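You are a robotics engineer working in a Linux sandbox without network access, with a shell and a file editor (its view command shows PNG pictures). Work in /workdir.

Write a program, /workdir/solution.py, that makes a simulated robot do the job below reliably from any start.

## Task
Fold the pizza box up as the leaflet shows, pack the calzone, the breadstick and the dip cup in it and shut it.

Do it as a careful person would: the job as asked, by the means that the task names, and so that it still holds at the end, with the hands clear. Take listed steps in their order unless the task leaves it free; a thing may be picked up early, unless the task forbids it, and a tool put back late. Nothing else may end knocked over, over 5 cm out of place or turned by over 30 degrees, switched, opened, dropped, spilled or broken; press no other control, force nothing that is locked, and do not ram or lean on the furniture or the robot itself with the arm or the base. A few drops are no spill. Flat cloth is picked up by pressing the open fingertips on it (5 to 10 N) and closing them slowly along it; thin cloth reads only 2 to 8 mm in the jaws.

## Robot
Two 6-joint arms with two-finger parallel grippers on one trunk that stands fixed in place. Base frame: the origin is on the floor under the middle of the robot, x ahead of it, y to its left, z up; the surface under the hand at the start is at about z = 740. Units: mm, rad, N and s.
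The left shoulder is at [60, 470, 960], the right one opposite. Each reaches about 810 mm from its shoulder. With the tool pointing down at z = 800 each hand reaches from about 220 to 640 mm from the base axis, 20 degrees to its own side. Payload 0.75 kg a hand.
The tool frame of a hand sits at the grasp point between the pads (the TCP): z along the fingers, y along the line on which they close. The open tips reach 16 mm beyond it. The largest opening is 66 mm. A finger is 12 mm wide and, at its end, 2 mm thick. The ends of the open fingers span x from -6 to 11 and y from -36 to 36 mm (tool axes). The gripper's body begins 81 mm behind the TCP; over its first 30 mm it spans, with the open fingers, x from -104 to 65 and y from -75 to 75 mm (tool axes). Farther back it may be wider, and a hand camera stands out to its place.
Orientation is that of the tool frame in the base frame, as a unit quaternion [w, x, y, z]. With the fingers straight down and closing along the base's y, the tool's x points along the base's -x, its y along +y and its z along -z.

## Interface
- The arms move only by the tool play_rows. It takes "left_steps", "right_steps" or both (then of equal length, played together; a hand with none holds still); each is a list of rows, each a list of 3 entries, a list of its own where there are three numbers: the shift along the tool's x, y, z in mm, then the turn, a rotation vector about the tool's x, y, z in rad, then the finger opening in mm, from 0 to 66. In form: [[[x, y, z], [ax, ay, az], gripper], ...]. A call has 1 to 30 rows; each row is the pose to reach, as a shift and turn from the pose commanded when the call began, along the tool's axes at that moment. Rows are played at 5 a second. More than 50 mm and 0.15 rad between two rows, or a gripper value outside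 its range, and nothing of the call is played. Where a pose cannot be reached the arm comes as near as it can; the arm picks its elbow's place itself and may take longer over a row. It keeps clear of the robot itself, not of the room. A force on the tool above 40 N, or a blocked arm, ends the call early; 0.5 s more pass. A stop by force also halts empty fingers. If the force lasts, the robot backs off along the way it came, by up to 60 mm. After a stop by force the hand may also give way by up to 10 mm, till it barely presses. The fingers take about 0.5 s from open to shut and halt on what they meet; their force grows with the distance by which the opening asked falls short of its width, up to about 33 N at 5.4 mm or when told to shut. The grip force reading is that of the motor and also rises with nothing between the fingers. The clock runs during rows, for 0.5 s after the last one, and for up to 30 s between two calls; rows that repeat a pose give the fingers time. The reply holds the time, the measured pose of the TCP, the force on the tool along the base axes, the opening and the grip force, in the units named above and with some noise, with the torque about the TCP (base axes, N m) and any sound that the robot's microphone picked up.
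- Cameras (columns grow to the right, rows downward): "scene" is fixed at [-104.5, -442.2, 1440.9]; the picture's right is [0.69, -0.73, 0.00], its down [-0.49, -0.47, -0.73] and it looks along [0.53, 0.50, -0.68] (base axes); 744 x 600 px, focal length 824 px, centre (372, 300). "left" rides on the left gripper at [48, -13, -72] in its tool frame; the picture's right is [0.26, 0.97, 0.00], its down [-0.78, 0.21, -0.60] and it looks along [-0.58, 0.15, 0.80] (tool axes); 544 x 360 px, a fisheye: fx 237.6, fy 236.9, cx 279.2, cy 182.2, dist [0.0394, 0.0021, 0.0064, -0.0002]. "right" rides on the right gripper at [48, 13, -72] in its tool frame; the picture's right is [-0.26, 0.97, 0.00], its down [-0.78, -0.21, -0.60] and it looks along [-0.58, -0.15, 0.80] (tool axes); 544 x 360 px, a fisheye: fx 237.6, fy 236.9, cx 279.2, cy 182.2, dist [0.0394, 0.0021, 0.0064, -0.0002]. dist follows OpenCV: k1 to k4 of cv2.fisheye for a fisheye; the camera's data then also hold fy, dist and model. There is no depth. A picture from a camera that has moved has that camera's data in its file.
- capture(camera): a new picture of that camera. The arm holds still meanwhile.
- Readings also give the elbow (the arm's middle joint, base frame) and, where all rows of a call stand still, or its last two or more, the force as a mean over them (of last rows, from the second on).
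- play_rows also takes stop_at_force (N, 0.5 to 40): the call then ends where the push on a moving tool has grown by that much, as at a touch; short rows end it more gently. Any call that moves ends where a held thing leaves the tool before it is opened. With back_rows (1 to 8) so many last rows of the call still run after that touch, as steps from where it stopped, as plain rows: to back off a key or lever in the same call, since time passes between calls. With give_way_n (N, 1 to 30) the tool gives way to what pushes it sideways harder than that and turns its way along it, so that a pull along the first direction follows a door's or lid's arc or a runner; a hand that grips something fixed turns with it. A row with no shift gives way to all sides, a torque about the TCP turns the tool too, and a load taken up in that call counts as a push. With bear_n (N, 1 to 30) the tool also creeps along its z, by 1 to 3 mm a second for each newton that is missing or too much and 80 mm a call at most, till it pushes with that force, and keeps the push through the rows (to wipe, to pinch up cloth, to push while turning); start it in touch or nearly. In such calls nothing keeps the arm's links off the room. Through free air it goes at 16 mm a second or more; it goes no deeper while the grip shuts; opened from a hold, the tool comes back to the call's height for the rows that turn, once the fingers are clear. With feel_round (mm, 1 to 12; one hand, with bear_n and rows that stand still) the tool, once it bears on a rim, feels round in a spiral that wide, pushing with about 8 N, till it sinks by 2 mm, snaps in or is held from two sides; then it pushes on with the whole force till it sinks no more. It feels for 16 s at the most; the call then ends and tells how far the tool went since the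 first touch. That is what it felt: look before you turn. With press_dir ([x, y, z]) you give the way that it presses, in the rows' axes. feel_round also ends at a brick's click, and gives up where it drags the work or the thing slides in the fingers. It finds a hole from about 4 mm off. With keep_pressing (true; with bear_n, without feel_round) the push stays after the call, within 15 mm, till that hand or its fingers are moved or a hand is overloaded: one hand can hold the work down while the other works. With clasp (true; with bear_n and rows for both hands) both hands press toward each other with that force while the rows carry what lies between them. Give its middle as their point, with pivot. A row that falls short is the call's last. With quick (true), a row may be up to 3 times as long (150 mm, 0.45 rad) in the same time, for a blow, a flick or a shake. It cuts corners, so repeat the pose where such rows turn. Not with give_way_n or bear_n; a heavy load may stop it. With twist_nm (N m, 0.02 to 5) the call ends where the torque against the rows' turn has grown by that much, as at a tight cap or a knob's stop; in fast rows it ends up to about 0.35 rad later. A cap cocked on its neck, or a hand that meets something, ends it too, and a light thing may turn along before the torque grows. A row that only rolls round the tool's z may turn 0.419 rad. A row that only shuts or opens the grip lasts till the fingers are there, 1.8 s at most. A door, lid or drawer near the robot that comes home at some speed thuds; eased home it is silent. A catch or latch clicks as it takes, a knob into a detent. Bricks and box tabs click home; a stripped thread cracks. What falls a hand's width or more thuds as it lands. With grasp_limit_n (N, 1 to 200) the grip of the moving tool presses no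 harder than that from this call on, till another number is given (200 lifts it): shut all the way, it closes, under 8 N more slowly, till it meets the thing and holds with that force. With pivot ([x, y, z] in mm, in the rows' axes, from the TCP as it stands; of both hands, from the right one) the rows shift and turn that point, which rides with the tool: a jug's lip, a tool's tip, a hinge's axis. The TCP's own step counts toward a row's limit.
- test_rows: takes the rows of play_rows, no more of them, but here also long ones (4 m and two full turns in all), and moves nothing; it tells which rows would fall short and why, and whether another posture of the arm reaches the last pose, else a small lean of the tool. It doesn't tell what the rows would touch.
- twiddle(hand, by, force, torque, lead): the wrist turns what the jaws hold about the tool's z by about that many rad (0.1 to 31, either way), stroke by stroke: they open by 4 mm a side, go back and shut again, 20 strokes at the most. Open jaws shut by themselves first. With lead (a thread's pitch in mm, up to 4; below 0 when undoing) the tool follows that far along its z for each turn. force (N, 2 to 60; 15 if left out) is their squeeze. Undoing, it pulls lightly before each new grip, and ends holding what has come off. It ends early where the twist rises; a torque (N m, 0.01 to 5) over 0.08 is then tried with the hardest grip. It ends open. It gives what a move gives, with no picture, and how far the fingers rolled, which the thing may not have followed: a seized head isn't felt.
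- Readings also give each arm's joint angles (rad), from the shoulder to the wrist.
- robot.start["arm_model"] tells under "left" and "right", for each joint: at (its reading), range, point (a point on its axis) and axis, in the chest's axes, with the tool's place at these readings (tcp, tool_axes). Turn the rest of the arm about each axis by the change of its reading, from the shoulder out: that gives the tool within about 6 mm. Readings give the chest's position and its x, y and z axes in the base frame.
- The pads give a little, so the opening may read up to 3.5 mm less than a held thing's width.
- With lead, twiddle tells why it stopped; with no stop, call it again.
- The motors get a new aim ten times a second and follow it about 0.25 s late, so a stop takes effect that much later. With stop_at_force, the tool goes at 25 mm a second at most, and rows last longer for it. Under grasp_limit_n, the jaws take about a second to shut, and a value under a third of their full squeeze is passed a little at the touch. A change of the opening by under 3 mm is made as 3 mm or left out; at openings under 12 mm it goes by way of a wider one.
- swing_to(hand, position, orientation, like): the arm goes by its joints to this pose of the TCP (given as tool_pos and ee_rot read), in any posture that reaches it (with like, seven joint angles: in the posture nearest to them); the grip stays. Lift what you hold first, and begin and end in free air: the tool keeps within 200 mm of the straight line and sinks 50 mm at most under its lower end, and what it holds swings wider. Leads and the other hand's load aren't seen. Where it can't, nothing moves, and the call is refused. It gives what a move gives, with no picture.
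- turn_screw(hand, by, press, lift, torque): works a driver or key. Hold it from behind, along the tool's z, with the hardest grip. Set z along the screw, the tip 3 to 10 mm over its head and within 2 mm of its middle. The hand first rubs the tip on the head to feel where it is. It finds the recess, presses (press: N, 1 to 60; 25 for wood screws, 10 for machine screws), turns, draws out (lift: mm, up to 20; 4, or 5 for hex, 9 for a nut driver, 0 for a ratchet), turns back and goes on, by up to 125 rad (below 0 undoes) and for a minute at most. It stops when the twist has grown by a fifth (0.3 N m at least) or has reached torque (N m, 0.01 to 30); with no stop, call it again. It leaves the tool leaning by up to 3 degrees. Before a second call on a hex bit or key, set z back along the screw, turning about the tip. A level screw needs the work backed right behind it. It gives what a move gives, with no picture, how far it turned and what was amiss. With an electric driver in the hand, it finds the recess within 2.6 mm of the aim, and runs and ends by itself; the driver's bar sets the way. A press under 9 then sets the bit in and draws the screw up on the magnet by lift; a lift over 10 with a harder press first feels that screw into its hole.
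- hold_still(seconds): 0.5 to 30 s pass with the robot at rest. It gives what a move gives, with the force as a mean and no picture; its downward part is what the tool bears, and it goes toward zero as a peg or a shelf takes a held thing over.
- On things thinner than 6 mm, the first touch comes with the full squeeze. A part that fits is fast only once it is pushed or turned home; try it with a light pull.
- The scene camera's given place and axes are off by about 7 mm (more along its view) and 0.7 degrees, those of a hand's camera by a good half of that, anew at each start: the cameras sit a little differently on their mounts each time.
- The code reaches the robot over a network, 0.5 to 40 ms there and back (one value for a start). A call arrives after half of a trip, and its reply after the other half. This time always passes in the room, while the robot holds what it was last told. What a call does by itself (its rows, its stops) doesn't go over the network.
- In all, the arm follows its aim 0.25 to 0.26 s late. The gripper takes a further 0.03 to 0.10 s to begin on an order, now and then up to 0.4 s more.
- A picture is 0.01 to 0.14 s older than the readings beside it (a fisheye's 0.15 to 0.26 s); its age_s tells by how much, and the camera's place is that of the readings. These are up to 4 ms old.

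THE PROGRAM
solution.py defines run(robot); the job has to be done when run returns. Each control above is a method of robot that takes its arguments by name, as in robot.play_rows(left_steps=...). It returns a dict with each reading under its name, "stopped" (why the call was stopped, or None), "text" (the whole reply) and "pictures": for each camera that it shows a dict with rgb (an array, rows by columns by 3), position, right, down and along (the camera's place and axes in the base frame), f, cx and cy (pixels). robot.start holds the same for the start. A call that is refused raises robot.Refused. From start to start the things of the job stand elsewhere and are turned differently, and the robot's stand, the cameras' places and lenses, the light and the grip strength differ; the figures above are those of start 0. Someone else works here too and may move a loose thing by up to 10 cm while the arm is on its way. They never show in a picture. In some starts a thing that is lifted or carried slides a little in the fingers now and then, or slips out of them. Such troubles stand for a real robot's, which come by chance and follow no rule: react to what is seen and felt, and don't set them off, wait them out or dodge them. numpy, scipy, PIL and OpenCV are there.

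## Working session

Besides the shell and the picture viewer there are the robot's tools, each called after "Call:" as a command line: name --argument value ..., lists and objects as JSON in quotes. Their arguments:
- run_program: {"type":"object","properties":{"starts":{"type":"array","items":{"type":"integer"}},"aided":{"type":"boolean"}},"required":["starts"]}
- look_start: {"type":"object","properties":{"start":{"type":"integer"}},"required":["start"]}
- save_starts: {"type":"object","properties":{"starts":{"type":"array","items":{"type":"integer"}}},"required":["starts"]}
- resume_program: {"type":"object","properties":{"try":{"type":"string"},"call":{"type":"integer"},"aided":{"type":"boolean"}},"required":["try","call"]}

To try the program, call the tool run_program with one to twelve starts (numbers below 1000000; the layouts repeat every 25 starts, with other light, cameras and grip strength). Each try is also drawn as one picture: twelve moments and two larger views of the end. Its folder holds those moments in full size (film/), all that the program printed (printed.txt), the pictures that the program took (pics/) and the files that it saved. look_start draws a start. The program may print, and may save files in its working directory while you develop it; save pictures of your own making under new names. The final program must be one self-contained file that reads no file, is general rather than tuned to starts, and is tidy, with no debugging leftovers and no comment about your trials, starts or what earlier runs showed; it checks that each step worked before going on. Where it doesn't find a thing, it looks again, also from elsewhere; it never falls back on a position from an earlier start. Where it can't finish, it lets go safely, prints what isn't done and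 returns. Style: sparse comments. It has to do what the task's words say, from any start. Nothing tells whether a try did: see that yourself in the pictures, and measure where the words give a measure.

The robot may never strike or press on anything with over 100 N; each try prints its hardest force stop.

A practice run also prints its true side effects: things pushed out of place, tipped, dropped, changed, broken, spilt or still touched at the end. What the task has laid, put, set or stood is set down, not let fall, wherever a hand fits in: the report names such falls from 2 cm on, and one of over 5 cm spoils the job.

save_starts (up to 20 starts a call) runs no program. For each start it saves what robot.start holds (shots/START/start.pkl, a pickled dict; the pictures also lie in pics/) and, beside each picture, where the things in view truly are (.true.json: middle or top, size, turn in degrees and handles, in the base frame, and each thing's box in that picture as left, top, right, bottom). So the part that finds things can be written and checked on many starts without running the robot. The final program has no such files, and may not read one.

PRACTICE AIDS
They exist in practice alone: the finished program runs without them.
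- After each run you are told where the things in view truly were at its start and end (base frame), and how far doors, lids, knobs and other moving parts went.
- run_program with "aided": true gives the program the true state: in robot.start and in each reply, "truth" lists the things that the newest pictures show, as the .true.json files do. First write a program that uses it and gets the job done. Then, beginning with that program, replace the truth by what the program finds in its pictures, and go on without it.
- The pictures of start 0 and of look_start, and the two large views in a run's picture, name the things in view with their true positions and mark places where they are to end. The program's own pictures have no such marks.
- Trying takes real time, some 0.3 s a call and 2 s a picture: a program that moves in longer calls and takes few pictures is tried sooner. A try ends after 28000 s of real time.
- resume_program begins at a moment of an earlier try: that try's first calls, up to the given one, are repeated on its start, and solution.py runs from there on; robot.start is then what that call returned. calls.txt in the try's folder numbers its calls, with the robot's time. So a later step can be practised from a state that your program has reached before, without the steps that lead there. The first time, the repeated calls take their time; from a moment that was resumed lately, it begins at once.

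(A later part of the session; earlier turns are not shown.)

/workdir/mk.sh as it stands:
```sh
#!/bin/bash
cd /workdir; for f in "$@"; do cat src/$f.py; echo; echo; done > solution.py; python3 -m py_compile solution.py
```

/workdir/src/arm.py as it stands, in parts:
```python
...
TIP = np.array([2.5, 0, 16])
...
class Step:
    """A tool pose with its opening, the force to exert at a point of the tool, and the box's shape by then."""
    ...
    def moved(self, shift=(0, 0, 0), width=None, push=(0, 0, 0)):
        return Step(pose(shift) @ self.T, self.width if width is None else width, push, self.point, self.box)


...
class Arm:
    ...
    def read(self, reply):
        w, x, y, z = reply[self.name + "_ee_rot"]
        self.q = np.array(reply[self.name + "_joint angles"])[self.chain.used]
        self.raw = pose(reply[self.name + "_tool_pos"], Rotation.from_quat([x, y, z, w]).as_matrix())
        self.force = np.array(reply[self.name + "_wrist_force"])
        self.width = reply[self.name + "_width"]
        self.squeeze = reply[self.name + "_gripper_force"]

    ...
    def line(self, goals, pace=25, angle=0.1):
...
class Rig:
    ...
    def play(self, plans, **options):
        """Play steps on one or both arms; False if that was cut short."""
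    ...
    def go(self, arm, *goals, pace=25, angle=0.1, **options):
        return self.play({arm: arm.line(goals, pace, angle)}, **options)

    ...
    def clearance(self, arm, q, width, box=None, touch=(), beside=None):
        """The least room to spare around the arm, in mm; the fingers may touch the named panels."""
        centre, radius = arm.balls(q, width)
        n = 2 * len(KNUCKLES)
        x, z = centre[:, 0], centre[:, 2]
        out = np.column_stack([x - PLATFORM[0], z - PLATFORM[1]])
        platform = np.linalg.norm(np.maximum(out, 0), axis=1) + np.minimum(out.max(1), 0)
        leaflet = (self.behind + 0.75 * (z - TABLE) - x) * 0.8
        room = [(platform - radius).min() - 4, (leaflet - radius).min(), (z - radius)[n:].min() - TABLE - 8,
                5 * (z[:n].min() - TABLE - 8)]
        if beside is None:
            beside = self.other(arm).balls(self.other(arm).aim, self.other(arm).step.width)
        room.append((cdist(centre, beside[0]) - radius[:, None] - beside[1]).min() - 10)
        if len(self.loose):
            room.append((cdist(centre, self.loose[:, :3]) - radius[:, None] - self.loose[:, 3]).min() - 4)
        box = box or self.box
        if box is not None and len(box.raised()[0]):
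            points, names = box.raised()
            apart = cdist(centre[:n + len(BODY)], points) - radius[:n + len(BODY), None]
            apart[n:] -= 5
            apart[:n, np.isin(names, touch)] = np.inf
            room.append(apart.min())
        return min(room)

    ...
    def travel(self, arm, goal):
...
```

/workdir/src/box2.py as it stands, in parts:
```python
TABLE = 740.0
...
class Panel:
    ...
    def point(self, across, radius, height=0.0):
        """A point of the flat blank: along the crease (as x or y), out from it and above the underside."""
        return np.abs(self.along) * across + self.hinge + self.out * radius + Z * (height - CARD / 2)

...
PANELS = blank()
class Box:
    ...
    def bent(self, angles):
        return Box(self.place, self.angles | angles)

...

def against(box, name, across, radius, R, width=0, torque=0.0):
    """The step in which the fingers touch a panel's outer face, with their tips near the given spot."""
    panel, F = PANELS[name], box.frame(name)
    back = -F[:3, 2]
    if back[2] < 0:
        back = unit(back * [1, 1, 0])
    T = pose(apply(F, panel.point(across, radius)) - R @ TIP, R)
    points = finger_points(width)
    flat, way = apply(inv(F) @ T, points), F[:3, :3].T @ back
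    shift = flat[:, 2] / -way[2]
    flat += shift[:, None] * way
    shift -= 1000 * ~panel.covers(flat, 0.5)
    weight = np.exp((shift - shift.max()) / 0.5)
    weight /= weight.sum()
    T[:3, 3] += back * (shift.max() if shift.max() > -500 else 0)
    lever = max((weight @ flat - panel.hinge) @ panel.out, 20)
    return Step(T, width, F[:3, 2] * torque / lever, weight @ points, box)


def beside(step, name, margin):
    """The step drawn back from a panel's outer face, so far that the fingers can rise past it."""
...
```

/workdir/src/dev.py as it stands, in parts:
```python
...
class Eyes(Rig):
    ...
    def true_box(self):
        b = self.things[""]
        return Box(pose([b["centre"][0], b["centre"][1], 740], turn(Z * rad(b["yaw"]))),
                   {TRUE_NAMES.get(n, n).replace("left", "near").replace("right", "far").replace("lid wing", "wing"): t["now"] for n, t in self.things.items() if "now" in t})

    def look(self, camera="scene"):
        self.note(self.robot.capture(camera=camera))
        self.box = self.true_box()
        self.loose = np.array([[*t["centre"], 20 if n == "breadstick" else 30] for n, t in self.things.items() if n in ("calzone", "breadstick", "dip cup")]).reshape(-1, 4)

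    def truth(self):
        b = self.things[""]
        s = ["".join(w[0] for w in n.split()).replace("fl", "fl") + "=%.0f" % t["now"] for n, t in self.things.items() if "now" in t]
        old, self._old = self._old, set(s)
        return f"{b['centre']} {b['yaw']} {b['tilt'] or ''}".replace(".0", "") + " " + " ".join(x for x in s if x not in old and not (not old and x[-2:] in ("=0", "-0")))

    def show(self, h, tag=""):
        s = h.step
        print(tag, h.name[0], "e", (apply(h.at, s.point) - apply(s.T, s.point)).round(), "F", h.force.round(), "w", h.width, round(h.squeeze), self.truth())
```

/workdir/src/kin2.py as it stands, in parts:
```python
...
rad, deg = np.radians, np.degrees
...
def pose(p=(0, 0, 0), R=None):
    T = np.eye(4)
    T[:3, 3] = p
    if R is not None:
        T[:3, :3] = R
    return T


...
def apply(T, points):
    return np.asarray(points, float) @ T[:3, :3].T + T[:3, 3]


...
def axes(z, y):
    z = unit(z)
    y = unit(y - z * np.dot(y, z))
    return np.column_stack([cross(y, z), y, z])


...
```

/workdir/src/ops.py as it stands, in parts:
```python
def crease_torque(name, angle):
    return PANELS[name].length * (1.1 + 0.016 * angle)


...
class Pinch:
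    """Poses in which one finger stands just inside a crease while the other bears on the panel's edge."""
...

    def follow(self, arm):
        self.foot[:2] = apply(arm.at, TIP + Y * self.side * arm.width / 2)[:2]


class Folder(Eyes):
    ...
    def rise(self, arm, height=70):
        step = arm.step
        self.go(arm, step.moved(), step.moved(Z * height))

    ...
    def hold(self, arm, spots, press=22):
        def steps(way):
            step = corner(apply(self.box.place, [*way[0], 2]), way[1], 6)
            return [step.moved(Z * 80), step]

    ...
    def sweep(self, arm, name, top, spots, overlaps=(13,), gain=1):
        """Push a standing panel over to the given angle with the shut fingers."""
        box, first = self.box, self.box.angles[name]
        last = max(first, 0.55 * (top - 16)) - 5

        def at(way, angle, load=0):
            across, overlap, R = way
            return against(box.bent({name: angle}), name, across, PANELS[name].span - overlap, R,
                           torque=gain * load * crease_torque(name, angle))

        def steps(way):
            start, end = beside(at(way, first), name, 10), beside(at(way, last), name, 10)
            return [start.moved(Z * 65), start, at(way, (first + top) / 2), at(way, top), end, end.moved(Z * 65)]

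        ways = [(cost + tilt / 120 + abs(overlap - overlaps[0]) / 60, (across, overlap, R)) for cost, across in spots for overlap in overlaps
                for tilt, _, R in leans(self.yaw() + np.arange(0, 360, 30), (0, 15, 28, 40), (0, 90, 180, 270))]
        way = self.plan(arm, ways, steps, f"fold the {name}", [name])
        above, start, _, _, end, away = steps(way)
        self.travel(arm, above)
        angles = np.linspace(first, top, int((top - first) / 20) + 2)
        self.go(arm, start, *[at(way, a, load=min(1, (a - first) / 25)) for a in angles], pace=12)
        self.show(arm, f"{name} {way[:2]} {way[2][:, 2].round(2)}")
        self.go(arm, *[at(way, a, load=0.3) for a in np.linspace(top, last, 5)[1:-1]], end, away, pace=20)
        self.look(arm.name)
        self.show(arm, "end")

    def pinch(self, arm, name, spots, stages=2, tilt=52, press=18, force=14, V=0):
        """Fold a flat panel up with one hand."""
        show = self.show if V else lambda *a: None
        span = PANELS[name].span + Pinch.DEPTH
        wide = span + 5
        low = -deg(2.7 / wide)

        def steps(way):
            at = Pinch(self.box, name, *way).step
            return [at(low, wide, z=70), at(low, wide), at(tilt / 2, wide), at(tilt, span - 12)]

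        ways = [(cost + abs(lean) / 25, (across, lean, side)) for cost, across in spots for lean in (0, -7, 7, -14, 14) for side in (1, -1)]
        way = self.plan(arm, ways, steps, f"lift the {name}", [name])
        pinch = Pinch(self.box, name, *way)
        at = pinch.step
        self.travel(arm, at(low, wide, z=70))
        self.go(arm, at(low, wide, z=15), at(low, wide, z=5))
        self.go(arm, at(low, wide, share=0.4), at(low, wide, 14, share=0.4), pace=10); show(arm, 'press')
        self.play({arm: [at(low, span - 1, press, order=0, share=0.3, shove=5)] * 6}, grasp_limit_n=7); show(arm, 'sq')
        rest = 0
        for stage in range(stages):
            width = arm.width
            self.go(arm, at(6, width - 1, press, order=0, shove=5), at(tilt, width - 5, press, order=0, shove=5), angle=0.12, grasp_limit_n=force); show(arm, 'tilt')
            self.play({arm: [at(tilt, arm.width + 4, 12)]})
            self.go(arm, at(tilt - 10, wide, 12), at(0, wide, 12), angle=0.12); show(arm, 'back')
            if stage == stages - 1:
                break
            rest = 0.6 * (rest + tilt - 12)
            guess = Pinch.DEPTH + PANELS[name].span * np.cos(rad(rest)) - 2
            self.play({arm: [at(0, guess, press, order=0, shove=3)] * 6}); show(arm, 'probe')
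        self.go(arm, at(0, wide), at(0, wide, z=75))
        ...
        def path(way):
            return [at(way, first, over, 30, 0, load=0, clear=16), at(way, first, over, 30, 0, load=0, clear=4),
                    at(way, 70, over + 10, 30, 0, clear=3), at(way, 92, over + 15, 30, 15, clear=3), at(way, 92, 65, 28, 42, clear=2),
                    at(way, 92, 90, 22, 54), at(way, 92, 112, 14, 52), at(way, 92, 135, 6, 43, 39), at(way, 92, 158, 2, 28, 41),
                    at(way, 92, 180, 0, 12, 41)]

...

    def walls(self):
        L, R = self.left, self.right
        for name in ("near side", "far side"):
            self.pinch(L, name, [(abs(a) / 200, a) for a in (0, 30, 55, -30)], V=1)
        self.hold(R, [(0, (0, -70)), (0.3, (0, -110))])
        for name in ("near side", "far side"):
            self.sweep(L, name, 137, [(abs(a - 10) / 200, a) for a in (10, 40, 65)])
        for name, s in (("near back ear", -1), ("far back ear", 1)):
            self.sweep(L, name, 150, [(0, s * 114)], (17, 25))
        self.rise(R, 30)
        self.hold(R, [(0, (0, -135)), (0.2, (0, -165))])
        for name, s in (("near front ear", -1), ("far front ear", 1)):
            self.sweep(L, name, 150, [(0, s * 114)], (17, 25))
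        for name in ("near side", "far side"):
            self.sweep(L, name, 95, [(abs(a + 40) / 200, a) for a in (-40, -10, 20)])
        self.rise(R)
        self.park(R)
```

Call:
resume_program --try "runs/021_start0" --call 46 --aided true

```text
start 0: the program ran to its end; ended at 170 s after 41 calls; force stops 1, the hardest at 43 N; side effects: wp box is still touched; picture: runs/040_start0/film.png
truly, at the start (base frame, mm): pizza box middle [416.0, 110.0, 741.0], turned 11.0 degrees; calzone middle [398.0, -261.0, 761.0], turned -55.0 degrees; pizza box inside top [416.0, 111.0, 743.0], turned 11.0 degrees; breadstick middle [474.0, -222.0, 760.0], turned -68.0 degrees; dip cup middle [545.0, -185.0, 762.0], turned -52.0 degrees; pizza box left side middle [306.0, 88.0, 741.0], turned to 0.0 degrees (shut 90.0, open 0.0); pizza box left front ear middle [329.0, -27.0, 741.0], turned to -0.0 degrees (shut 90.0, open 0.0); pizza box front wall middle [439.0, -5.0, 741.0], turned to -0.0 degrees (shut 90.0, open 0.0); pizza box wall top middle [445.0, -34.0, 741.0], turned to -0.0 degrees (shut 90.0, open 0.0); serving board middle [474.0, -222.0, 745.0], turned -62.0 degrees; pizza box left back ear middle [284.0, 202.0, 741.0], turned to 0.0 degrees (shut 90.0, open 0.0); pizza box inner wall middle [450.0, -62.0, 741.0], turned to 0.0 degrees (shut 90.0, open 0.0); pizza box back wall middle [394.0, 225.0, 741.0], turned to -0.0 degrees (shut 90.0, open 0.0); pizza box right side middle [526.0, 132.0, 741.0], turned to 0.0 degrees (shut 90.0, open 0.0); pizza box right front ear middle [549.0, 16.0, 741.0], turned to -0.0 degrees (shut 90.0, open 0.0); pizza box right back ear middle [503.0, 246.0, 741.0], turned to 0.0 degrees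 (shut 90.0, open 0.0)
truly, at the end (base frame, mm): pizza box middle [390.0, 111.0, 741.0], turned 17.0 degrees; calzone middle [398.0, -261.0, 761.0], turned -55.0 degrees; pizza box inside top [389.0, 112.0, 743.0], turned 17.0 degrees; breadstick middle [474.0, -222.0, 760.0], turned -68.0 degrees; dip cup middle [545.0, -185.0, 762.0], turned -52.0 degrees; pizza box right side middle [481.0, 139.0, 765.0], turned to 68.3 degrees (shut 90.0, open 0.0); pizza box front wall middle [424.0, -1.0, 742.0], turned to 0.1 degrees (shut 90.0, open 0.0); pizza box left side middle [298.0, 82.0, 765.0], turned to 68.1 degrees (shut 90.0, open 0.0); pizza box right lid wing middle [398.0, 357.0, 761.0], turned to 94.3 degrees (shut 90.0, open 0.0); pizza box wall top middle [433.0, -29.0, 742.0], turned to -0.0 degrees (shut 90.0, open 0.0); pizza box right front ear middle [516.0, 27.0, 765.0], turned to -0.9 degrees (shut 90.0, open 0.0); pizza box back wall middle [355.0, 223.0, 741.0], turned to 0.0 degrees (shut 90.0, open 0.0); pizza box left front ear middle [332.0, -30.0, 765.0], turned to -0.9 degrees (shut 90.0, open 0.0); pizza box right back ear middle [447.0, 251.0, 765.0], turned to -0.9 degrees (shut 90.0, open 0.0); pizza box inner wall middle [441.0, -56.0, 742.0], turned to -0.0 degrees (shut 90.0, open 0.0); pizza box lid middle [322.0, 330.0, 741.0], turned to -0.0 degrees (shut 90.0, open 0.0)
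truly, parts that move: pizza box left side turns from 90 (shut) to 0 (open) degrees: 0 at the start, 0 to 68.4 on the way, 68.1 at the end; pizza box left front ear turns from 90 (shut) to 0 (open) degrees: -0 at the start, -0.9 to -0 on the way, -0.9 at the end; pizza box front wall turns from 90 (shut) to 0 (open) degrees: -0 at the start, -0 to 0.1 on the way, 0.1 at the end; pizza box wall top turns from 90 (shut) to 0 (open) degrees: -0 at the start, -0 to -0 on the way, -0 at the end; pizza box left back ear turns from 90 (shut) to 0 (open) degrees: 0 at the start, -0.9 to 0 on the way, -0.9 at the end; pizza box inner wall turns from 90 (shut) to 0 (open) degrees: 0 at the start, 0 to 0 on the way, -0 at the end; pizza box back wall turns from 90 (shut) to 0 (open) degrees: -0 at the start, -0 to 0.2 on the way, 0 at the end; pizza box right side turns from 90 (shut) to 0 (open) degrees: 0 at the start, 0 to 68.5 on the way, 68.3 at the end
[399, 116, 741] 10  rs=68 rfe=-1 lfe=-1 rbe=-1 ls=68 lbe=-1
hold r e [ 0.  1. -1.] F [ 3.  4. 20.] w 5.4 0 [396, 111, 741] 10  
press l e [-1.  1. -0.] F [ 1.  0. 21.] w 56.7 0 [396, 111, 741] 10  bw=-0 l=0 lf=0
sq l e [-2.  1. -0.] F [ 9.  0. 16.] w 47.5 7 [396, 111, 741] 10  
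tilt l e [-11.  -2. -13.] F [ 4. -2.  4.] w 7.3 0 [396, 111, 741] 10  bw=0 rlw=9 l=-0
back l e [ 1. -1. -0.] F [-3.  1. 16.] w 55.9 0 [396, 111, 741] 10  bw=-0 l=0
probe l e [ 1. -1. -0.] F [10. -2. 13.] w 45.4 13 [396, 111, 741] 10  rlw=10
tilt l e [ 1. -2.  0.] F [ 8. -0. 21.] w 39.4 11 [395, 111, 741] 11  rlw=60
back l e [ 1. -2. -0.] F [-2.  0. 14.] w 55.6 0 [395, 111, 741] 11  rlw=27
far wing (245, 7, -1) l e [-1. -1.  0.] F [-1.  0. -6.] w 55.9 0 [395, 111, 741] 11  bw=0 l=-0
far wing (245, 10) [ 0.  0. -1.] l e [-3.  6. -3.] F [13.  3. -1.] w 0.0 0 [391, 110, 741] 16  bw=-0 rlw=58 l=0
end l e [-0. -0. -1.] F [ 0. -0. -6.] w 0.0 0 [390, 110, 741] 16  bw=0 rlw=29
far wing (245, 10) [ 0.  0. -1.] l e [-11.  -3.  -4.] F [ 8. -0.  1.] w 0.0 0 [390, 110, 741] 17  rlw=137 l=-0
end l e [-0.  0. -0.] F [ 1. -0. -5.] w 0.0 0 [390, 110, 741] 17  rlw=69
far wing (245, 10) [ 0.  0. -1.] l e [-10.  -0.  -6.] F [5. 0. 6.] w 0.0 0 [390, 110, 741] 17  rlw=160
end l e [-0. -0. -0.] F [ 0. -0. -5.] w 0.0 0 [390, 110, 741] 17  rlw=81
far wing (245, 10) [ 0.  0. -1.] l e [-9.  0. -5.] F [ 4. -1.  6.] w 0.0 0 [390, 110, 741] 17  rlw=172
end l e [ 0.  0. -1.] F [ 0.  1. -6.] w 0.0 0 [390, 110, 741] 17  rlw=88
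ODD {'stopped in row 15 (left hand)': 'the force on the tool passed its limit at 43 N (the readings are from after the stop); the commanded pose is now the measured one'}
far wing (245, 10) [ 0.  0. -1.] l e [0. 0. 0.] F [-3.  1.  7.] w 0.0 1 [390, 111, 742] 17  bw=-0 rlw=172 l=0
end l e [ 3. -0.  3.] F [ 0. -0. -6.] w 0.0 0 [390, 111, 741] 17  bw=0 rlw=94 l=-0
```

```bash
cd /workdir
cat > src/e21.py <<'EOF'
def run(robot):
    g = Folder(robot); L, R = g.left, g.right
    g.look(); print(g.truth())
    g.rise(R, 30)
    g.hold(R, [(0, (0, -70)), (0.3, (0, -110))])
    g.look("left")
    for name, force in (("near side", 20), ("far side", 27)):
        g.box = box = g.true_box(); first = box.angles[name]
        Rm = box.place[:3, :3] @ axes(-Z, X)
        def at(a, f=0):
            return against(box.bent({name: a}), name, 20, 44, Rm, torque=f * 44)
        start = beside(at(first), name, 10)
        g.travel(L, start.moved(Z * 65))
        g.go(L, start, at(first), at(100, 6), at(120, 8), at(138, 10), pace=12); g.show(L, name)
        for a in (144, 150, 156, 162, 168, 174):
            if not g.play({L: L.line([at(a, force)], 2) + [at(a, force)] * 8}): break
            g.show(L, a)
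        g.go(L, at(150, 5), at(120, 3), at(95), beside(at(80), name, 10), beside(at(80), name, 10).moved(Z * 65), pace=20)
        g.look("left"); g.show(L, "   rest")
EOF
./mk.sh kin2 arm box2 dev ops e21
```

```text
(no output)
```

Call:
resume_program --try "runs/021_start0" --call 46 --aided true

```text
start 0: the program ran to its end; ended at 160 s after 28 calls; force stops 1, the hardest at 46 N; side effects: wp box is still touched; picture: runs/041_start0/film.png
truly, at the start (base frame, mm): pizza box middle [416.0, 110.0, 741.0], turned 11.0 degrees; calzone middle [398.0, -261.0, 761.0], turned -55.0 degrees; pizza box inside top [416.0, 111.0, 743.0], turned 11.0 degrees; breadstick middle [474.0, -222.0, 760.0], turned -68.0 degrees; dip cup middle [545.0, -185.0, 762.0], turned -52.0 degrees; pizza box left side middle [306.0, 88.0, 741.0], turned to 0.0 degrees (shut 90.0, open 0.0); pizza box left front ear middle [329.0, -27.0, 741.0], turned to -0.0 degrees (shut 90.0, open 0.0); pizza box front wall middle [439.0, -5.0, 741.0], turned to -0.0 degrees (shut 90.0, open 0.0); pizza box wall top middle [445.0, -34.0, 741.0], turned to -0.0 degrees (shut 90.0, open 0.0); serving board middle [474.0, -222.0, 745.0], turned -62.0 degrees; pizza box left back ear middle [284.0, 202.0, 741.0], turned to 0.0 degrees (shut 90.0, open 0.0); pizza box inner wall middle [450.0, -62.0, 741.0], turned to 0.0 degrees (shut 90.0, open 0.0); pizza box back wall middle [394.0, 225.0, 741.0], turned to -0.0 degrees (shut 90.0, open 0.0); pizza box right side middle [526.0, 132.0, 741.0], turned to 0.0 degrees (shut 90.0, open 0.0); pizza box right front ear middle [549.0, 16.0, 741.0], turned to -0.0 degrees (shut 90.0, open 0.0); pizza box right back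 ear middle [503.0, 246.0, 741.0], turned to 0.0 degrees (shut 90.0, open 0.0)
truly, at the end (base frame, mm): pizza box middle [393.0, 111.0, 742.0], turned 11.0 degrees; calzone middle [398.0, -261.0, 761.0], turned -55.0 degrees; pizza box inside top [393.0, 113.0, 743.0], turned 11.0 degrees; breadstick middle [474.0, -222.0, 760.0], turned -68.0 degrees; pizza box front wall middle [416.0, -4.0, 742.0], turned to 0.0 degrees (shut 90.0, open 0.0); pizza box wall top middle [421.0, -32.0, 742.0], turned to -0.0 degrees (shut 90.0, open 0.0); pizza box right side middle [475.0, 128.0, 767.0], turned to 96.7 degrees (shut 90.0, open 0.0); pizza box right front ear middle [516.0, 25.0, 769.0], turned to -44.9 degrees (shut 90.0, open 0.0); pizza box inner wall middle [427.0, -60.0, 742.0], turned to -0.0 degrees (shut 90.0, open 0.0); pizza box left front ear middle [320.0, -23.0, 765.0], turned to -0.9 degrees (shut 90.0, open 0.0); pizza box left side middle [298.0, 93.0, 765.0], turned to 65.7 degrees (shut 90.0, open 0.0); pizza box right back ear middle [473.0, 238.0, 769.0], turned to -44.9 degrees (shut 90.0, open 0.0); pizza box back wall middle [370.0, 226.0, 742.0], turned to 0.0 degrees (shut 90.0, open 0.0); leaflet middle [703.0, 181.0, 873.0], turned -93.0 degrees; pizza box left back ear middle [275.0, 207.0, 765.0], turned to -0.9 degrees (shut 90.0, open 0.0); pizza box right lid wing middle [448.0, 359.0, 742.0], turned to 0.0 degrees (shut 90.0, open 0.0)
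truly, parts that move: pizza box left side turns from 90 (shut) to 0 (open) degrees: 0 at the start, 0 to 68.9 on the way, 65.7 at the end; pizza box left front ear turns from 90 (shut) to 0 (open) degrees: -0 at the start, -0.9 to -0 on the way, -0.9 at the end; pizza box front wall turns from 90 (shut) to 0 (open) degrees: -0 at the start, -0 to -0 on the way, 0 at the end; pizza box wall top turns from 90 (shut) to 0 (open) degrees: -0 at the start, -0 to -0 on the way, -0 at the end; pizza box left back ear turns from 90 (shut) to 0 (open) degrees: 0 at the start, -0.9 to 0 on the way, -0.9 at the end; pizza box inner wall turns from 90 (shut) to 0 (open) degrees: 0 at the start, 0 to 0 on the way, -0 at the end; pizza box back wall turns from 90 (shut) to 0 (open) degrees: -0 at the start, -0 to 0.1 on the way, 0 at the end; pizza box right side turns from 90 (shut) to 0 (open) degrees: 0 at the start, 0 to 162.1 on the way, 96.7 at the end
[399, 116, 741] 10  rs=68 rfe=-1 lfe=-1 rbe=-1 ls=68 lbe=-1
hold r e [ 1. -0. -0.] F [-2. -2. 23.] w 5.7 0 [396, 111, 741] 10  
near side l e [11. 12. -5.] F [-6.  6.  4.] w 0.0 14 [396, 111, 741] 10  ls=69 llw=0 l=-0
144 l e [ 13.  16. -10.] F [-7.  5.  4.] w 0.0 14 [396, 111, 741] 10  
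150 l e [ 17.  24. -12.] F [-3.  4.  3.] w 0.0 14 [396, 111, 741] 10  
156 l e [ 13.  22. -13.] F [-6.  5.  3.] w 0.0 14 [396, 111, 741] 10  
162 l e [  8.  19. -15.] F [-5.  6.  2.] w 0.0 14 [396, 111, 741] 10  
168 l e [  7.  19. -11.] F [-4.  7. 14.] w 0.0 15 [396, 111, 741] 10  
174 l e [ 6. 18. -7.] F [-6. 12. 23.] w 0.0 14 [396, 111, 741] 10  
   rest l e [-0.  0. -1.] F [ 1. -1. -7.] w 0.0 14 [396, 111, 741] 10  ls=66
far side l e [-2. -1. -4.] F [16. -9.  2.] w 0.0 14 [396, 111, 741] 10  rs=138 rfe=-6 rbe=-6
144 l e [-10.  -1. -11.] F [15. -2.  9.] w 0.0 15 [393, 111, 741] 11  rs=155 rfe=-58 rbe=-58
150 l e [-10.  -1. -10.] F [15. -2. 18.] w 0.0 14 [393, 111, 741] 11  rs=161 rfe=-78 rbe=-78
156 l e [-8. -0. -6.] F [11.  0. 23.] w 0.0 14 [393, 111, 741] 11  rfe=-79 rbe=-79
162 l e [-6. -0. -3.] F [ 9. -1. 30.] w 0.0 14 [393, 111, 741] 11  rs=162
168 l e [-5.  0.  2.] F [ 4.  1. 36.] w 0.0 14 [393, 111, 741] 11  
ODD {'stopped in row 3 (left hand)': 'the force on the tool passed its limit at 46 N (the readings are from after the stop) (hand on the other arm); the commanded pose is now the measured one'}
   rest l e [ 2. -2.  7.] F [ 2. -1. -5.] w 0.0 15 [393, 111, 742] 11  rs=97 rfe=-45 rbe=-45
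```

```bash
cd /workdir
python3 - <<'EOF'
s=open('src/box2.py').read()
s=s.replace("def against(box, name, across, radius, R, width=0, torque=0.0):","def against(box, name, across, radius, R, width=0, torque=0.0, drop=0.0):")
s=s.replace("""    T = pose(apply(F, panel.point(across, radius)) - R @ TIP, R)
    points""","""    spot = apply(F, panel.point(across, radius))
    spot[2] = max(spot[2] - drop, TABLE + 5)
    T = pose(spot - R @ TIP, R)
    points""")
s=s.replace("""    return Step(T, width, F[:3, 2] * torque / lever, weight @ points, box)
""","""    push = F[:3, 2] * [1, 1, 0.55 if F[2, 2] > 0 else 1]
    return Step(T, width, push / (push @ F[:3, 2]) * torque / lever, weight @ points, box)
""")
open('src/box2.py','w').write(s)
s=open('src/ops.py').read()
s=s.replace("""    return PANELS[name].length * (1.1 + 0.016 * angle)
""","""    splaying_ears = 250 * np.clip((angle - 130) / 12, 0, 1) * name.endswith("side")
    return PANELS[name].length * (1.1 + 0.016 * max(angle, 0)) + splaying_ears
""")
s=s.replace("""                           torque=gain * load * crease_torque(name, angle))
""","""                           torque=gain * load * crease_torque(name, angle),
                           drop=0 if "ear" in name else overlap * (1 - np.sin(rad(min(angle, 90)))))
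""")
s=s.replace("""        self.go(arm, start, *[at(way, a, load=min(1, (a - first) / 25)) for a in angles], pace=12)
""","""        path = [start, at(way, first)] + [at(way, a, min(1, 0.4 + (a - first) / 40)) for a in angles]
        self.play({arm: arm.line(path, 10) + path[-1:] * 4})
""")
s=s.replace("""            return [start.moved(Z * 65), start, at(way, (first + top) / 2), at(way, top), end, end.moved(Z * 65)]
""","""            middle = [at(way, a) for a in np.linspace(first, top, 4)[1:]]
            return [start.moved(Z * 65), start, *middle, end, end.moved(Z * 65)]
""")
s=s.replace("""        above, start, _, _, end, away = steps(way)
        self.travel(arm, above)
        angles""","""        above, start, *_, end, away = steps(way)
        self.travel(arm, above)
        angles""")
s=s.replace("""        self.travel(arm, at(low, wide, z=70))
        self.go(arm, at(low, wide, z=15), at(low, wide, z=5))
        self.go(arm, at(low, wide, share=0.4), at(low, wide, 14, share=0.4), pace=10); show(arm, 'press')
""","""        self.travel(arm, at(low, wide, z=70))
        self.go(arm, at(low + 4, wide, z=15), at(low + 4, wide, z=5))
        self.go(arm, at(low + 4, wide), at(low + 4, wide, 8), pace=10)
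        pinch.foot[2] = pinch.heights(arm)[0]
        self.go(arm, at(low - 4, wide, 6, z=4, share=1))
        low = deg((pinch.heights(arm)[1] - pinch.foot[2]) / wide) + 0.3
        self.go(arm, at(low, wide, 14, share=0.4)); show(arm, f'press {low:.1f} {pinch.foot[2]:.1f}')
""")
s=s.replace("""    def follow(self, arm):
        self.foot[:2] = apply(arm.at, TIP + Y * self.side * arm.width / 2)[:2]
""","""    def heights(self, arm):
        \"\"\"Of the inner and the outer fingertip.\"\"\"
        return apply(arm.at, TIP + np.outer([1, -1], Y * self.side * arm.width / 2))[:, 2]
""")
a=s.index("    def walls(self):")
s=s[:a]+'''    def walls(self):
        L, R = self.left, self.right
        for name in ("near side", "far side"):
            self.pinch(L, name, [(abs(a) / 200, a) for a in (0, 30, 55, -30)], V=1)
        self.hold(R, [(0, (0, -70)), (0.3, (0, -110))])
        for name in ("near side", "far side"):
            self.sweep(L, name, 156, [(abs(a - 10) / 200, a) for a in (10, 40, 65)])

    def ears(self):
        L, R = self.left, self.right
        for name, s in (("near back ear", -1), ("far back ear", 1)):
            self.sweep(L, name, 155, [(0, s * 114)], (17, 25))
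        self.rise(R, 30)
        self.hold(R, [(0, (0, -135)), (0.2, (0, -165))])
        for name, s in (("near front ear", -1), ("far front ear", 1)):
            self.sweep(L, name, 155, [(0, s * 114)], (17, 25))
'''
open('src/ops.py','w').write(s)
EOF
cat > src/e22.py <<'EOF'
def run(robot):
    g = Folder(robot); L, R = g.left, g.right
    g.look(); g.truth()
    g.walls()
    g.ears()
EOF
./mk.sh kin2 arm box2 dev ops e22
```

```text
(no output)
```

Call:
resume_program --try "runs/030_start0" --call 19 --aided true

```text
start 0: the program crashed; ended at 108 s after 38 calls; force stops 0; side effects: wp box is still touched; picture: runs/042_start0/film.png
truly, at the start (base frame, mm): pizza box middle [416.0, 110.0, 741.0], turned 11.0 degrees; calzone middle [398.0, -261.0, 761.0], turned -55.0 degrees; pizza box inside top [416.0, 111.0, 743.0], turned 11.0 degrees; breadstick middle [474.0, -222.0, 760.0], turned -68.0 degrees; dip cup middle [545.0, -185.0, 762.0], turned -52.0 degrees; pizza box left side middle [306.0, 88.0, 741.0], turned to 0.0 degrees (shut 90.0, open 0.0); pizza box left front ear middle [329.0, -27.0, 741.0], turned to -0.0 degrees (shut 90.0, open 0.0); pizza box front wall middle [439.0, -5.0, 741.0], turned to -0.0 degrees (shut 90.0, open 0.0); pizza box wall top middle [445.0, -34.0, 741.0], turned to -0.0 degrees (shut 90.0, open 0.0); serving board middle [474.0, -222.0, 745.0], turned -62.0 degrees; pizza box left back ear middle [284.0, 202.0, 741.0], turned to 0.0 degrees (shut 90.0, open 0.0); pizza box inner wall middle [450.0, -62.0, 741.0], turned to 0.0 degrees (shut 90.0, open 0.0); pizza box back wall middle [394.0, 225.0, 741.0], turned to -0.0 degrees (shut 90.0, open 0.0); pizza box right side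 middle [526.0, 132.0, 741.0], turned to 0.0 degrees (shut 90.0, open 0.0); pizza box right front ear middle [549.0, 16.0, 741.0], turned to -0.0 degrees (shut 90.0, open 0.0); pizza box right back ear middle [503.0, 246.0, 741.0], turned to 0.0 degrees (shut 90.0, open 0.0)
truly, at the end (base frame, mm): pizza box middle [386.0, 181.0, 741.0], turned 1.0 degrees; calzone middle [398.0, -261.0, 761.0], turned -55.0 degrees; pizza box inside top [386.0, 182.0, 743.0], turned 1.0 degrees; breadstick middle [474.0, -222.0, 760.0], turned -68.0 degrees; dip cup middle [545.0, -185.0, 762.0], turned -52.0 degrees; pizza box front wall middle [387.0, 63.0, 742.0], turned to 0.1 degrees (shut 90.0, open 0.0); pizza box wall top middle [387.0, 34.0, 742.0], turned to 0.2 degrees (shut 90.0, open 0.0); pizza box right side middle [495.0, 182.0, 754.0], turned to 29.0 degrees (shut 90.0, open 0.0); pizza box inner wall middle [388.0, 6.0, 742.0], turned to 0.0 degrees (shut 90.0, open 0.0); pizza box right front ear middle [496.0, 64.0, 754.0], turned to 0.0 degrees (shut 90.0, open 0.0); pizza box left front ear middle [275.0, 62.0, 742.0], turned to 0.1 degrees (shut 90.0, open 0.0); pizza box left side middle [274.0, 180.0, 742.0], turned to 0.1 degrees (shut 90.0, open 0.0); pizza box right back ear middle [494.0, 298.0, 754.0], turned to 0.1 degrees (shut 90.0, open 0.0); leaflet middle [703.0, 181.0, 873.0], turned -93.0 degrees; pizza box back wall middle [385.0, 298.0, 741.0], turned to -0.0 degrees (shut 90.0, open 0.0); pizza box left back ear middle [273.0, 296.0, 742.0], turned to 0.2 degrees (shut 90.0, open 0.0)
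truly, parts that move: pizza box left side turns from 90 (shut) to 0 (open) degrees: 0 at the start, 0 to 0.3 on the way, 0.1 at the end; pizza box left front ear turns from 90 (shut) to 0 (open) degrees: -0 at the start, -0 to 0.1 on the way, 0.1 at the end; pizza box front wall turns from 90 (shut) to 0 (open) degrees: -0 at the start, -0 to 0.2 on the way, 0.1 at the end; pizza box wall top turns from 90 (shut) to 0 (open) degrees: -0 at the start, -0 to 0.2 on the way, 0.2 at the end; pizza box left back ear turns from 90 (shut) to 0 (open) degrees: 0 at the start, 0 to 0.2 on the way, 0.2 at the end; pizza box inner wall turns from 90 (shut) to 0 (open) degrees: 0 at the start, 0 to 0 on the way, 0 at the end; pizza box back wall turns from 90 (shut) to 0 (open) degrees: -0 at the start, -0 to 0.1 on the way, -0 at the end; pizza box right side turns from 90 (shut) to 0 (open) degrees: 0 at the start, 0 to 62.3 on the way, 29 at the end
press -1.9 742.2 l e [-0. -1. -0.] F [-2.  4. 16.] w 64.5 1 [381, 185, 741] 1  bw=0 lfe=0 wt=0 iw=0 rfe=0
sq l e [-2. -1. -0.] F [-10.   5.  22.] w 61.8 9 [381, 185, 741] 1  
tilt l e [  8.   9. -13.] F [-3.  2.  4.] w 1.4 0 [378, 188, 742] 1  bw=-0
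back l e [3. 1. 0.] F [ 5. -5.  9.] w 64.0 1 [387, 182, 741] 1  l=-0 bw=0
probe l e [2. 1. 0.] F [-1.  2. 19.] w 45.9 6 [386, 182, 741] 1  ls=-0
tilt l e [  7.  10. -14.] F [-8.  6.  3.] w 0.0 10 [384, 185, 742] 0  bw=-0 ls=0
back l e [5. 2. 0.] F [ 5. -5. 10.] w 64.3 1 [393, 178, 741] 0  bw=0
near side (0, -7, -1) l e [-1. -0. -1.] F [ 0.  0. -5.] w 64.0 0 [392, 178, 742] 0  
press -1.8 742.0 l e [-0.  1. -0.] F [ 8. -5. 12.] w 64.0 0 [392, 178, 741] 0  
sq l e [-1.  0. -0.] F [ 9. -2. 17.] w 55.9 10 [392, 178, 741] 0  rs=-0
tilt l e [-7. -0. -9.] F [ 4. -2. 12.] w 25.4 0 [391, 178, 741] 0  rs=12
back l e [-0. -0.  0.] F [-5.  2. 14.] w 64.0 0 [389, 180, 741] 0  
probe l e [-1. -1.  0.] F [ 7. -2. 15.] w 51.0 13 [389, 180, 741] 0  
tilt l e [-1. -2.  1.] F [ 3.  1. 25.] w 47.0 13 [386, 180, 741] 0  rs=62
back l e [-2. -2. -0.] F [-6.  1. 15.] w 64.0 0 [385, 180, 741] 0  rs=29
far side (0, -7, -1) l e [-1.  0. -1.] F [ 1. -1. -6.] w 64.3 0 [386, 181, 742] 1  bw=-0
hold r e [-2.  1. -1.] F [-2. -2. 24.] w 5.4 0 [386, 181, 741] 1  
Traceback (most recent call last):
  File "solution.py", line 802, in run
    g.walls()
    ~~~~~~~^^
  File "solution.py", line 787, in walls
    self.sweep(L, name, 156, [(abs(a - 10) / 200, a) for a in (10, 40, 65)])
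    ~~~~~~~~~~^^^^^^^^^^^^^^^^^^^^^^^^^^^^^^^^^^^^^^^^^^^^^^^^^^^^^^^^^^^^^^
  File "solution.py", line 639, in sweep
    way = self.plan(arm, ways, steps, f"fold the {name}", [name])
  File "solution.py", line 594, in plan
    raise Stuck(f"the {arm.name} arm finds no way to {what}")
<run_path>.Stuck: the left arm finds no way to fold the near side
```

```bash
cd /workdir; python3 - <<'EOF'
s=open('src/arm.py').read()
s=s.replace(",\n                5 * (z[:n].min() - TABLE - 8)]","]")
open('src/arm.py','w').write(s)
s=open('src/ops.py').read()
a=s.index("        self.travel(arm, at(low, wide, z=70))"); b=s.index("        rest = 0\n")
s=s[:a]+"""        self.travel(arm, at(low, wide, z=70))
        self.bite(arm, pinch, wide, press, force, show)
"""+s[b:]
s=s.replace("    def pinch(self, arm,","""    def bite(self, arm, pinch, wide, press, force, show, bias=0, shove=5):
        at = pinch.step
        self.go(arm, at(2, wide, z=15), at(2, wide, z=5))
        self.go(arm, at(2, wide), at(2, wide, 14), pace=10)
        pinch.foot[2] = pinch.heights(arm)[0]
        self.go(arm, at(-7, wide, 14, z=3, share=1))
        low = deg((pinch.heights(arm)[1] - pinch.foot[2]) / wide) + 0.3 + bias
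        self.go(arm, at(low, wide, 14, share=0.4)); show(arm, f'press {low:.1f} {pinch.foot[2]:.1f} {pinch.heights(arm)}')
        self.play({arm: [at(low, wide - 6, press, order=0, share=0.3, shove=shove)] * 6}, grasp_limit_n=7); show(arm, 'sq')
        self.play({arm: [at(low, arm.width, press, order=0, share=0.15, shove=shove)] * 3}, grasp_limit_n=force)

    def pinch(self, arm,""")
open('src/ops.py','w').write(s)
EOF
cat > src/e15.py <<'EOF'
def run(robot):
    g = Folder(robot); L, R = g.left, g.right
    g.look(); g.truth()
    arm = L
    for lean, bias in ((0, 0), (-7, 0), (7, 0), (0, 0.7), (0, -0.7), (14, 0)):
      for name, side in (("far side", -1), ("near side", 1)):
            span = PANELS[name].span + 8
            wide = span + 5
            p = Pinch(g.box, name, 0, lean * side, side); at = p.step
            x0 = g.box.place[0, 3]
            g.travel(arm, at(0, wide, z=25))
            log = []
            g.bite(arm, p, wide, 18, 14, lambda a, t: log.append(f"{t} w{a.width}"), bias)
            s = f"{name[0]} {lean} {bias}: {' '.join(log)}"
            s += f" | w{arm.width} F{arm.force.round()}"
            w = arm.width
            g.go(arm, at(6, w - 1, 18, order=0, shove=5), at(11, w - 1, 18, order=0, shove=5), angle=0.12, grasp_limit_n=14)
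            s += f" | w{arm.width} a{g.true_box().angles[name]:.0f}"
            g.play({arm: [at(11, arm.width + 4, 12)]})
            g.go(arm, at(0, wide, 12), at(0, wide), at(0, wide, z=25), angle=0.12)
            g.box = g.true_box()
            print(s, f"dx {g.box.place[0, 3] - x0:.0f}")
EOF
./mk.sh kin2 arm box2 dev ops e15
```

```text
(no output)
```

Call:
resume_program --try "runs/030_start0" --call 19 --aided true

```text
start 0: the program ran to its end; ended at 228 s after 123 calls; force stops 1, the hardest at 47 N; side effects: none; picture: runs/043_start0/film.png
truly, at the start (base frame, mm): pizza box middle [416.0, 110.0, 741.0], turned 11.0 degrees; calzone middle [398.0, -261.0, 761.0], turned -55.0 degrees; pizza box inside top [416.0, 111.0, 743.0], turned 11.0 degrees; breadstick middle [474.0, -222.0, 760.0], turned -68.0 degrees; dip cup middle [545.0, -185.0, 762.0], turned -52.0 degrees; pizza box left side middle [306.0, 88.0, 741.0], turned to 0.0 degrees (shut 90.0, open 0.0); pizza box left front ear middle [329.0, -27.0, 741.0], turned to -0.0 degrees (shut 90.0, open 0.0); pizza box front wall middle [439.0, -5.0, 741.0], turned to -0.0 degrees (shut 90.0, open 0.0); pizza box wall top middle [445.0, -34.0, 741.0], turned to -0.0 degrees (shut 90.0, open 0.0); serving board middle [474.0, -222.0, 745.0], turned -62.0 degrees; pizza box left back ear middle [284.0, 202.0, 741.0], turned to 0.0 degrees (shut 90.0, open 0.0); pizza box inner wall middle [450.0, -62.0, 741.0], turned to 0.0 degrees (shut 90.0, open 0.0); pizza box back wall middle [394.0, 225.0, 741.0], turned to -0.0 degrees (shut 90.0, open 0.0); pizza box right side middle [526.0, 132.0, 741.0], turned to 0.0 degrees (shut 90.0, open 0.0); pizza box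 right front ear middle [549.0, 16.0, 741.0], turned to -0.0 degrees (shut 90.0, open 0.0); pizza box right back ear middle [503.0, 246.0, 741.0], turned to 0.0 degrees (shut 90.0, open 0.0)
truly, at the end (base frame, mm): pizza box middle [394.0, 173.0, 742.0], turned 4.0 degrees; calzone middle [398.0, -261.0, 761.0], turned -55.0 degrees; pizza box inside top [394.0, 175.0, 743.0], turned 4.0 degrees; breadstick middle [474.0, -222.0, 760.0], turned -68.0 degrees; dip cup middle [545.0, -185.0, 762.0], turned -52.0 degrees; pizza box left side middle [282.0, 166.0, 743.0], turned to 2.3 degrees (shut 90.0, open 0.0); pizza box left back ear middle [274.0, 282.0, 743.0], turned to 0.1 degrees (shut 90.0, open 0.0); pizza box left front ear middle [290.0, 48.0, 743.0], turned to 0.1 degrees (shut 90.0, open 0.0); pizza box back wall middle [386.0, 290.0, 742.0], turned to 0.0 degrees (shut 90.0, open 0.0); pizza box front wall middle [402.0, 56.0, 742.0], turned to 0.1 degrees (shut 90.0, open 0.0); pizza box wall top middle [404.0, 27.0, 742.0], turned to 0.1 degrees (shut 90.0, open 0.0); pizza box inner wall middle [406.0, -1.0, 742.0], turned to -0.0 degrees (shut 90.0, open 0.0); pizza box right side middle [506.0, 181.0, 742.0], turned to 0.1 degrees (shut 90.0, open 0.0); pizza box left lid wing middle [277.0, 398.0, 742.0], turned to 0.1 degrees (shut 90.0, open 0.0); pizza box right back ear middle [498.0, 297.0, 742.0], turned to 0.1 degrees (shut 90.0, open 0.0); pizza box right front ear middle [514.0, 64.0, 742.0], turned to 0.0 degrees (shut 90.0, open 0.0)
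truly, parts that move: pizza box left side turns from 90 (shut) to 0 (open) degrees: 0 at the start, 0 to 17.4 on the way, 2.3 at the end; pizza box left front ear turns from 90 (shut) to 0 (open) degrees: -0 at the start, -0 to 0.1 on the way, 0.1 at the end; pizza box front wall turns from 90 (shut) to 0 (open) degrees: -0 at the start, -0 to 0.1 on the way, 0.1 at the end; pizza box wall top turns from 90 (shut) to 0 (open) degrees: -0 at the start, -0 to 0.2 on the way, 0.1 at the end; pizza box left back ear turns from 90 (shut) to 0 (open) degrees: 0 at the start, 0 to 0.1 on the way, 0.1 at the end; pizza box inner wall turns from 90 (shut) to 0 (open) degrees: 0 at the start, 0 to 0 on the way, -0 at the end; pizza box back wall turns from 90 (shut) to 0 (open) degrees: -0 at the start, -0 to -0 on the way, 0 at the end; pizza box right side turns from 90 (shut) to 0 (open) degrees: 0 at the start, 0 to 15 on the way, 0.1 at the end
f 0 0: press -2.5 741.4 [741.5 738.3] w63.7 sq w54.0 | w53.7 F[12. -4. 15.] | w51.3 a13 dx -6
ODD {'stopped in row 2 (left hand)': 'the force on the tool passed its limit at 47 N (the readings are from after the stop); the commanded pose is now the measured one'}
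n 0 0: press -2.2 741.6 [741.5 741.2] w64.0 sq w49.4 | w38.1 F[-6.  3. 24.] | w0.0 a0 dx 10
f -7 0: press 0.1 741.7 [741.9 741.6] w63.7 sq w49.4 | w31.3 F[ 9. -3. 16.] | w8.4 a0 dx 19
n -7 0: press -2.0 742.0 [741.9 739.7] w64.0 sq w61.6 | w61.3 F[-3. -4. 17.] | w60.5 a16 dx 0
f 7 0: press -2.1 741.8 [742.  739.3] w64.5 sq w55.6 | w55.4 F[11. -3. 16.] | w54.8 a15 dx -2
n 7 0: press -2.0 742.3 [742.3 740.1] w64.3 sq w58.6 | w58.6 F[-9.  4. 22.] | w58.1 a15 dx 2
f 0 0.7: press -1.6 741.4 [741.5 739.2] w64.3 sq w55.6 | w55.6 F[11. -6. 16.] | w55.1 a14 dx -2
n 0 0.7: press -1.7 741.8 [741.6 739.6] w64.0 sq w58.9 | w58.9 F[-9.  4. 20.] | w58.1 a15 dx 2
f 0 -0.7: press -2.9 741.2 [741.5 738.2] w63.7 sq w52.9 | w51.0 F[ 7. -0. 15.] | w48.9 a13 dx -8
n 0 -0.7: press -2.8 741.5 [741.9 738.6] w63.5 sq w61.3 | w61.3 F[-5. -3. 18.] | w60.5 a17 dx 0
f 14 0: press -2.2 742.7 [742.8 740. ] w64.0 sq w54.8 | w54.5 F[12. -4. 14.] | w54.0 a15 dx -3
n 14 0: press -2.2 743.2 [743.2 740.7] w64.0 sq w60.8 | w60.5 F[-4. -2. 19.] | w59.7 a17 dx 1
```

```bash
cd /workdir; python3 - <<'EOF'
s=open('src/ops.py').read()
s=s.replace("self.go(arm, at(-7, wide, 14, z=3, share=1))","self.go(arm, at(-7, wide, 12, z=3, share=1), angle=0.04)")
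s=s.replace("/ wide) + 0.3 + bias","/ wide) + 0.5 + bias")
s=s.replace("self.go(arm, at(low, wide, 14, share=0.4)); show","self.go(arm, at(low, wide, 14, share=0.4), angle=0.03); show")
s=s.replace("self.go(arm, at(2, wide), at(2, wide, 14), pace=10)","self.go(arm, at(2, wide), at(2, wide, 12), pace=10)")
open('src/ops.py','w').write(s)
EOF
./mk.sh kin2 arm box2 dev ops e22
```

```text
(no output)
```

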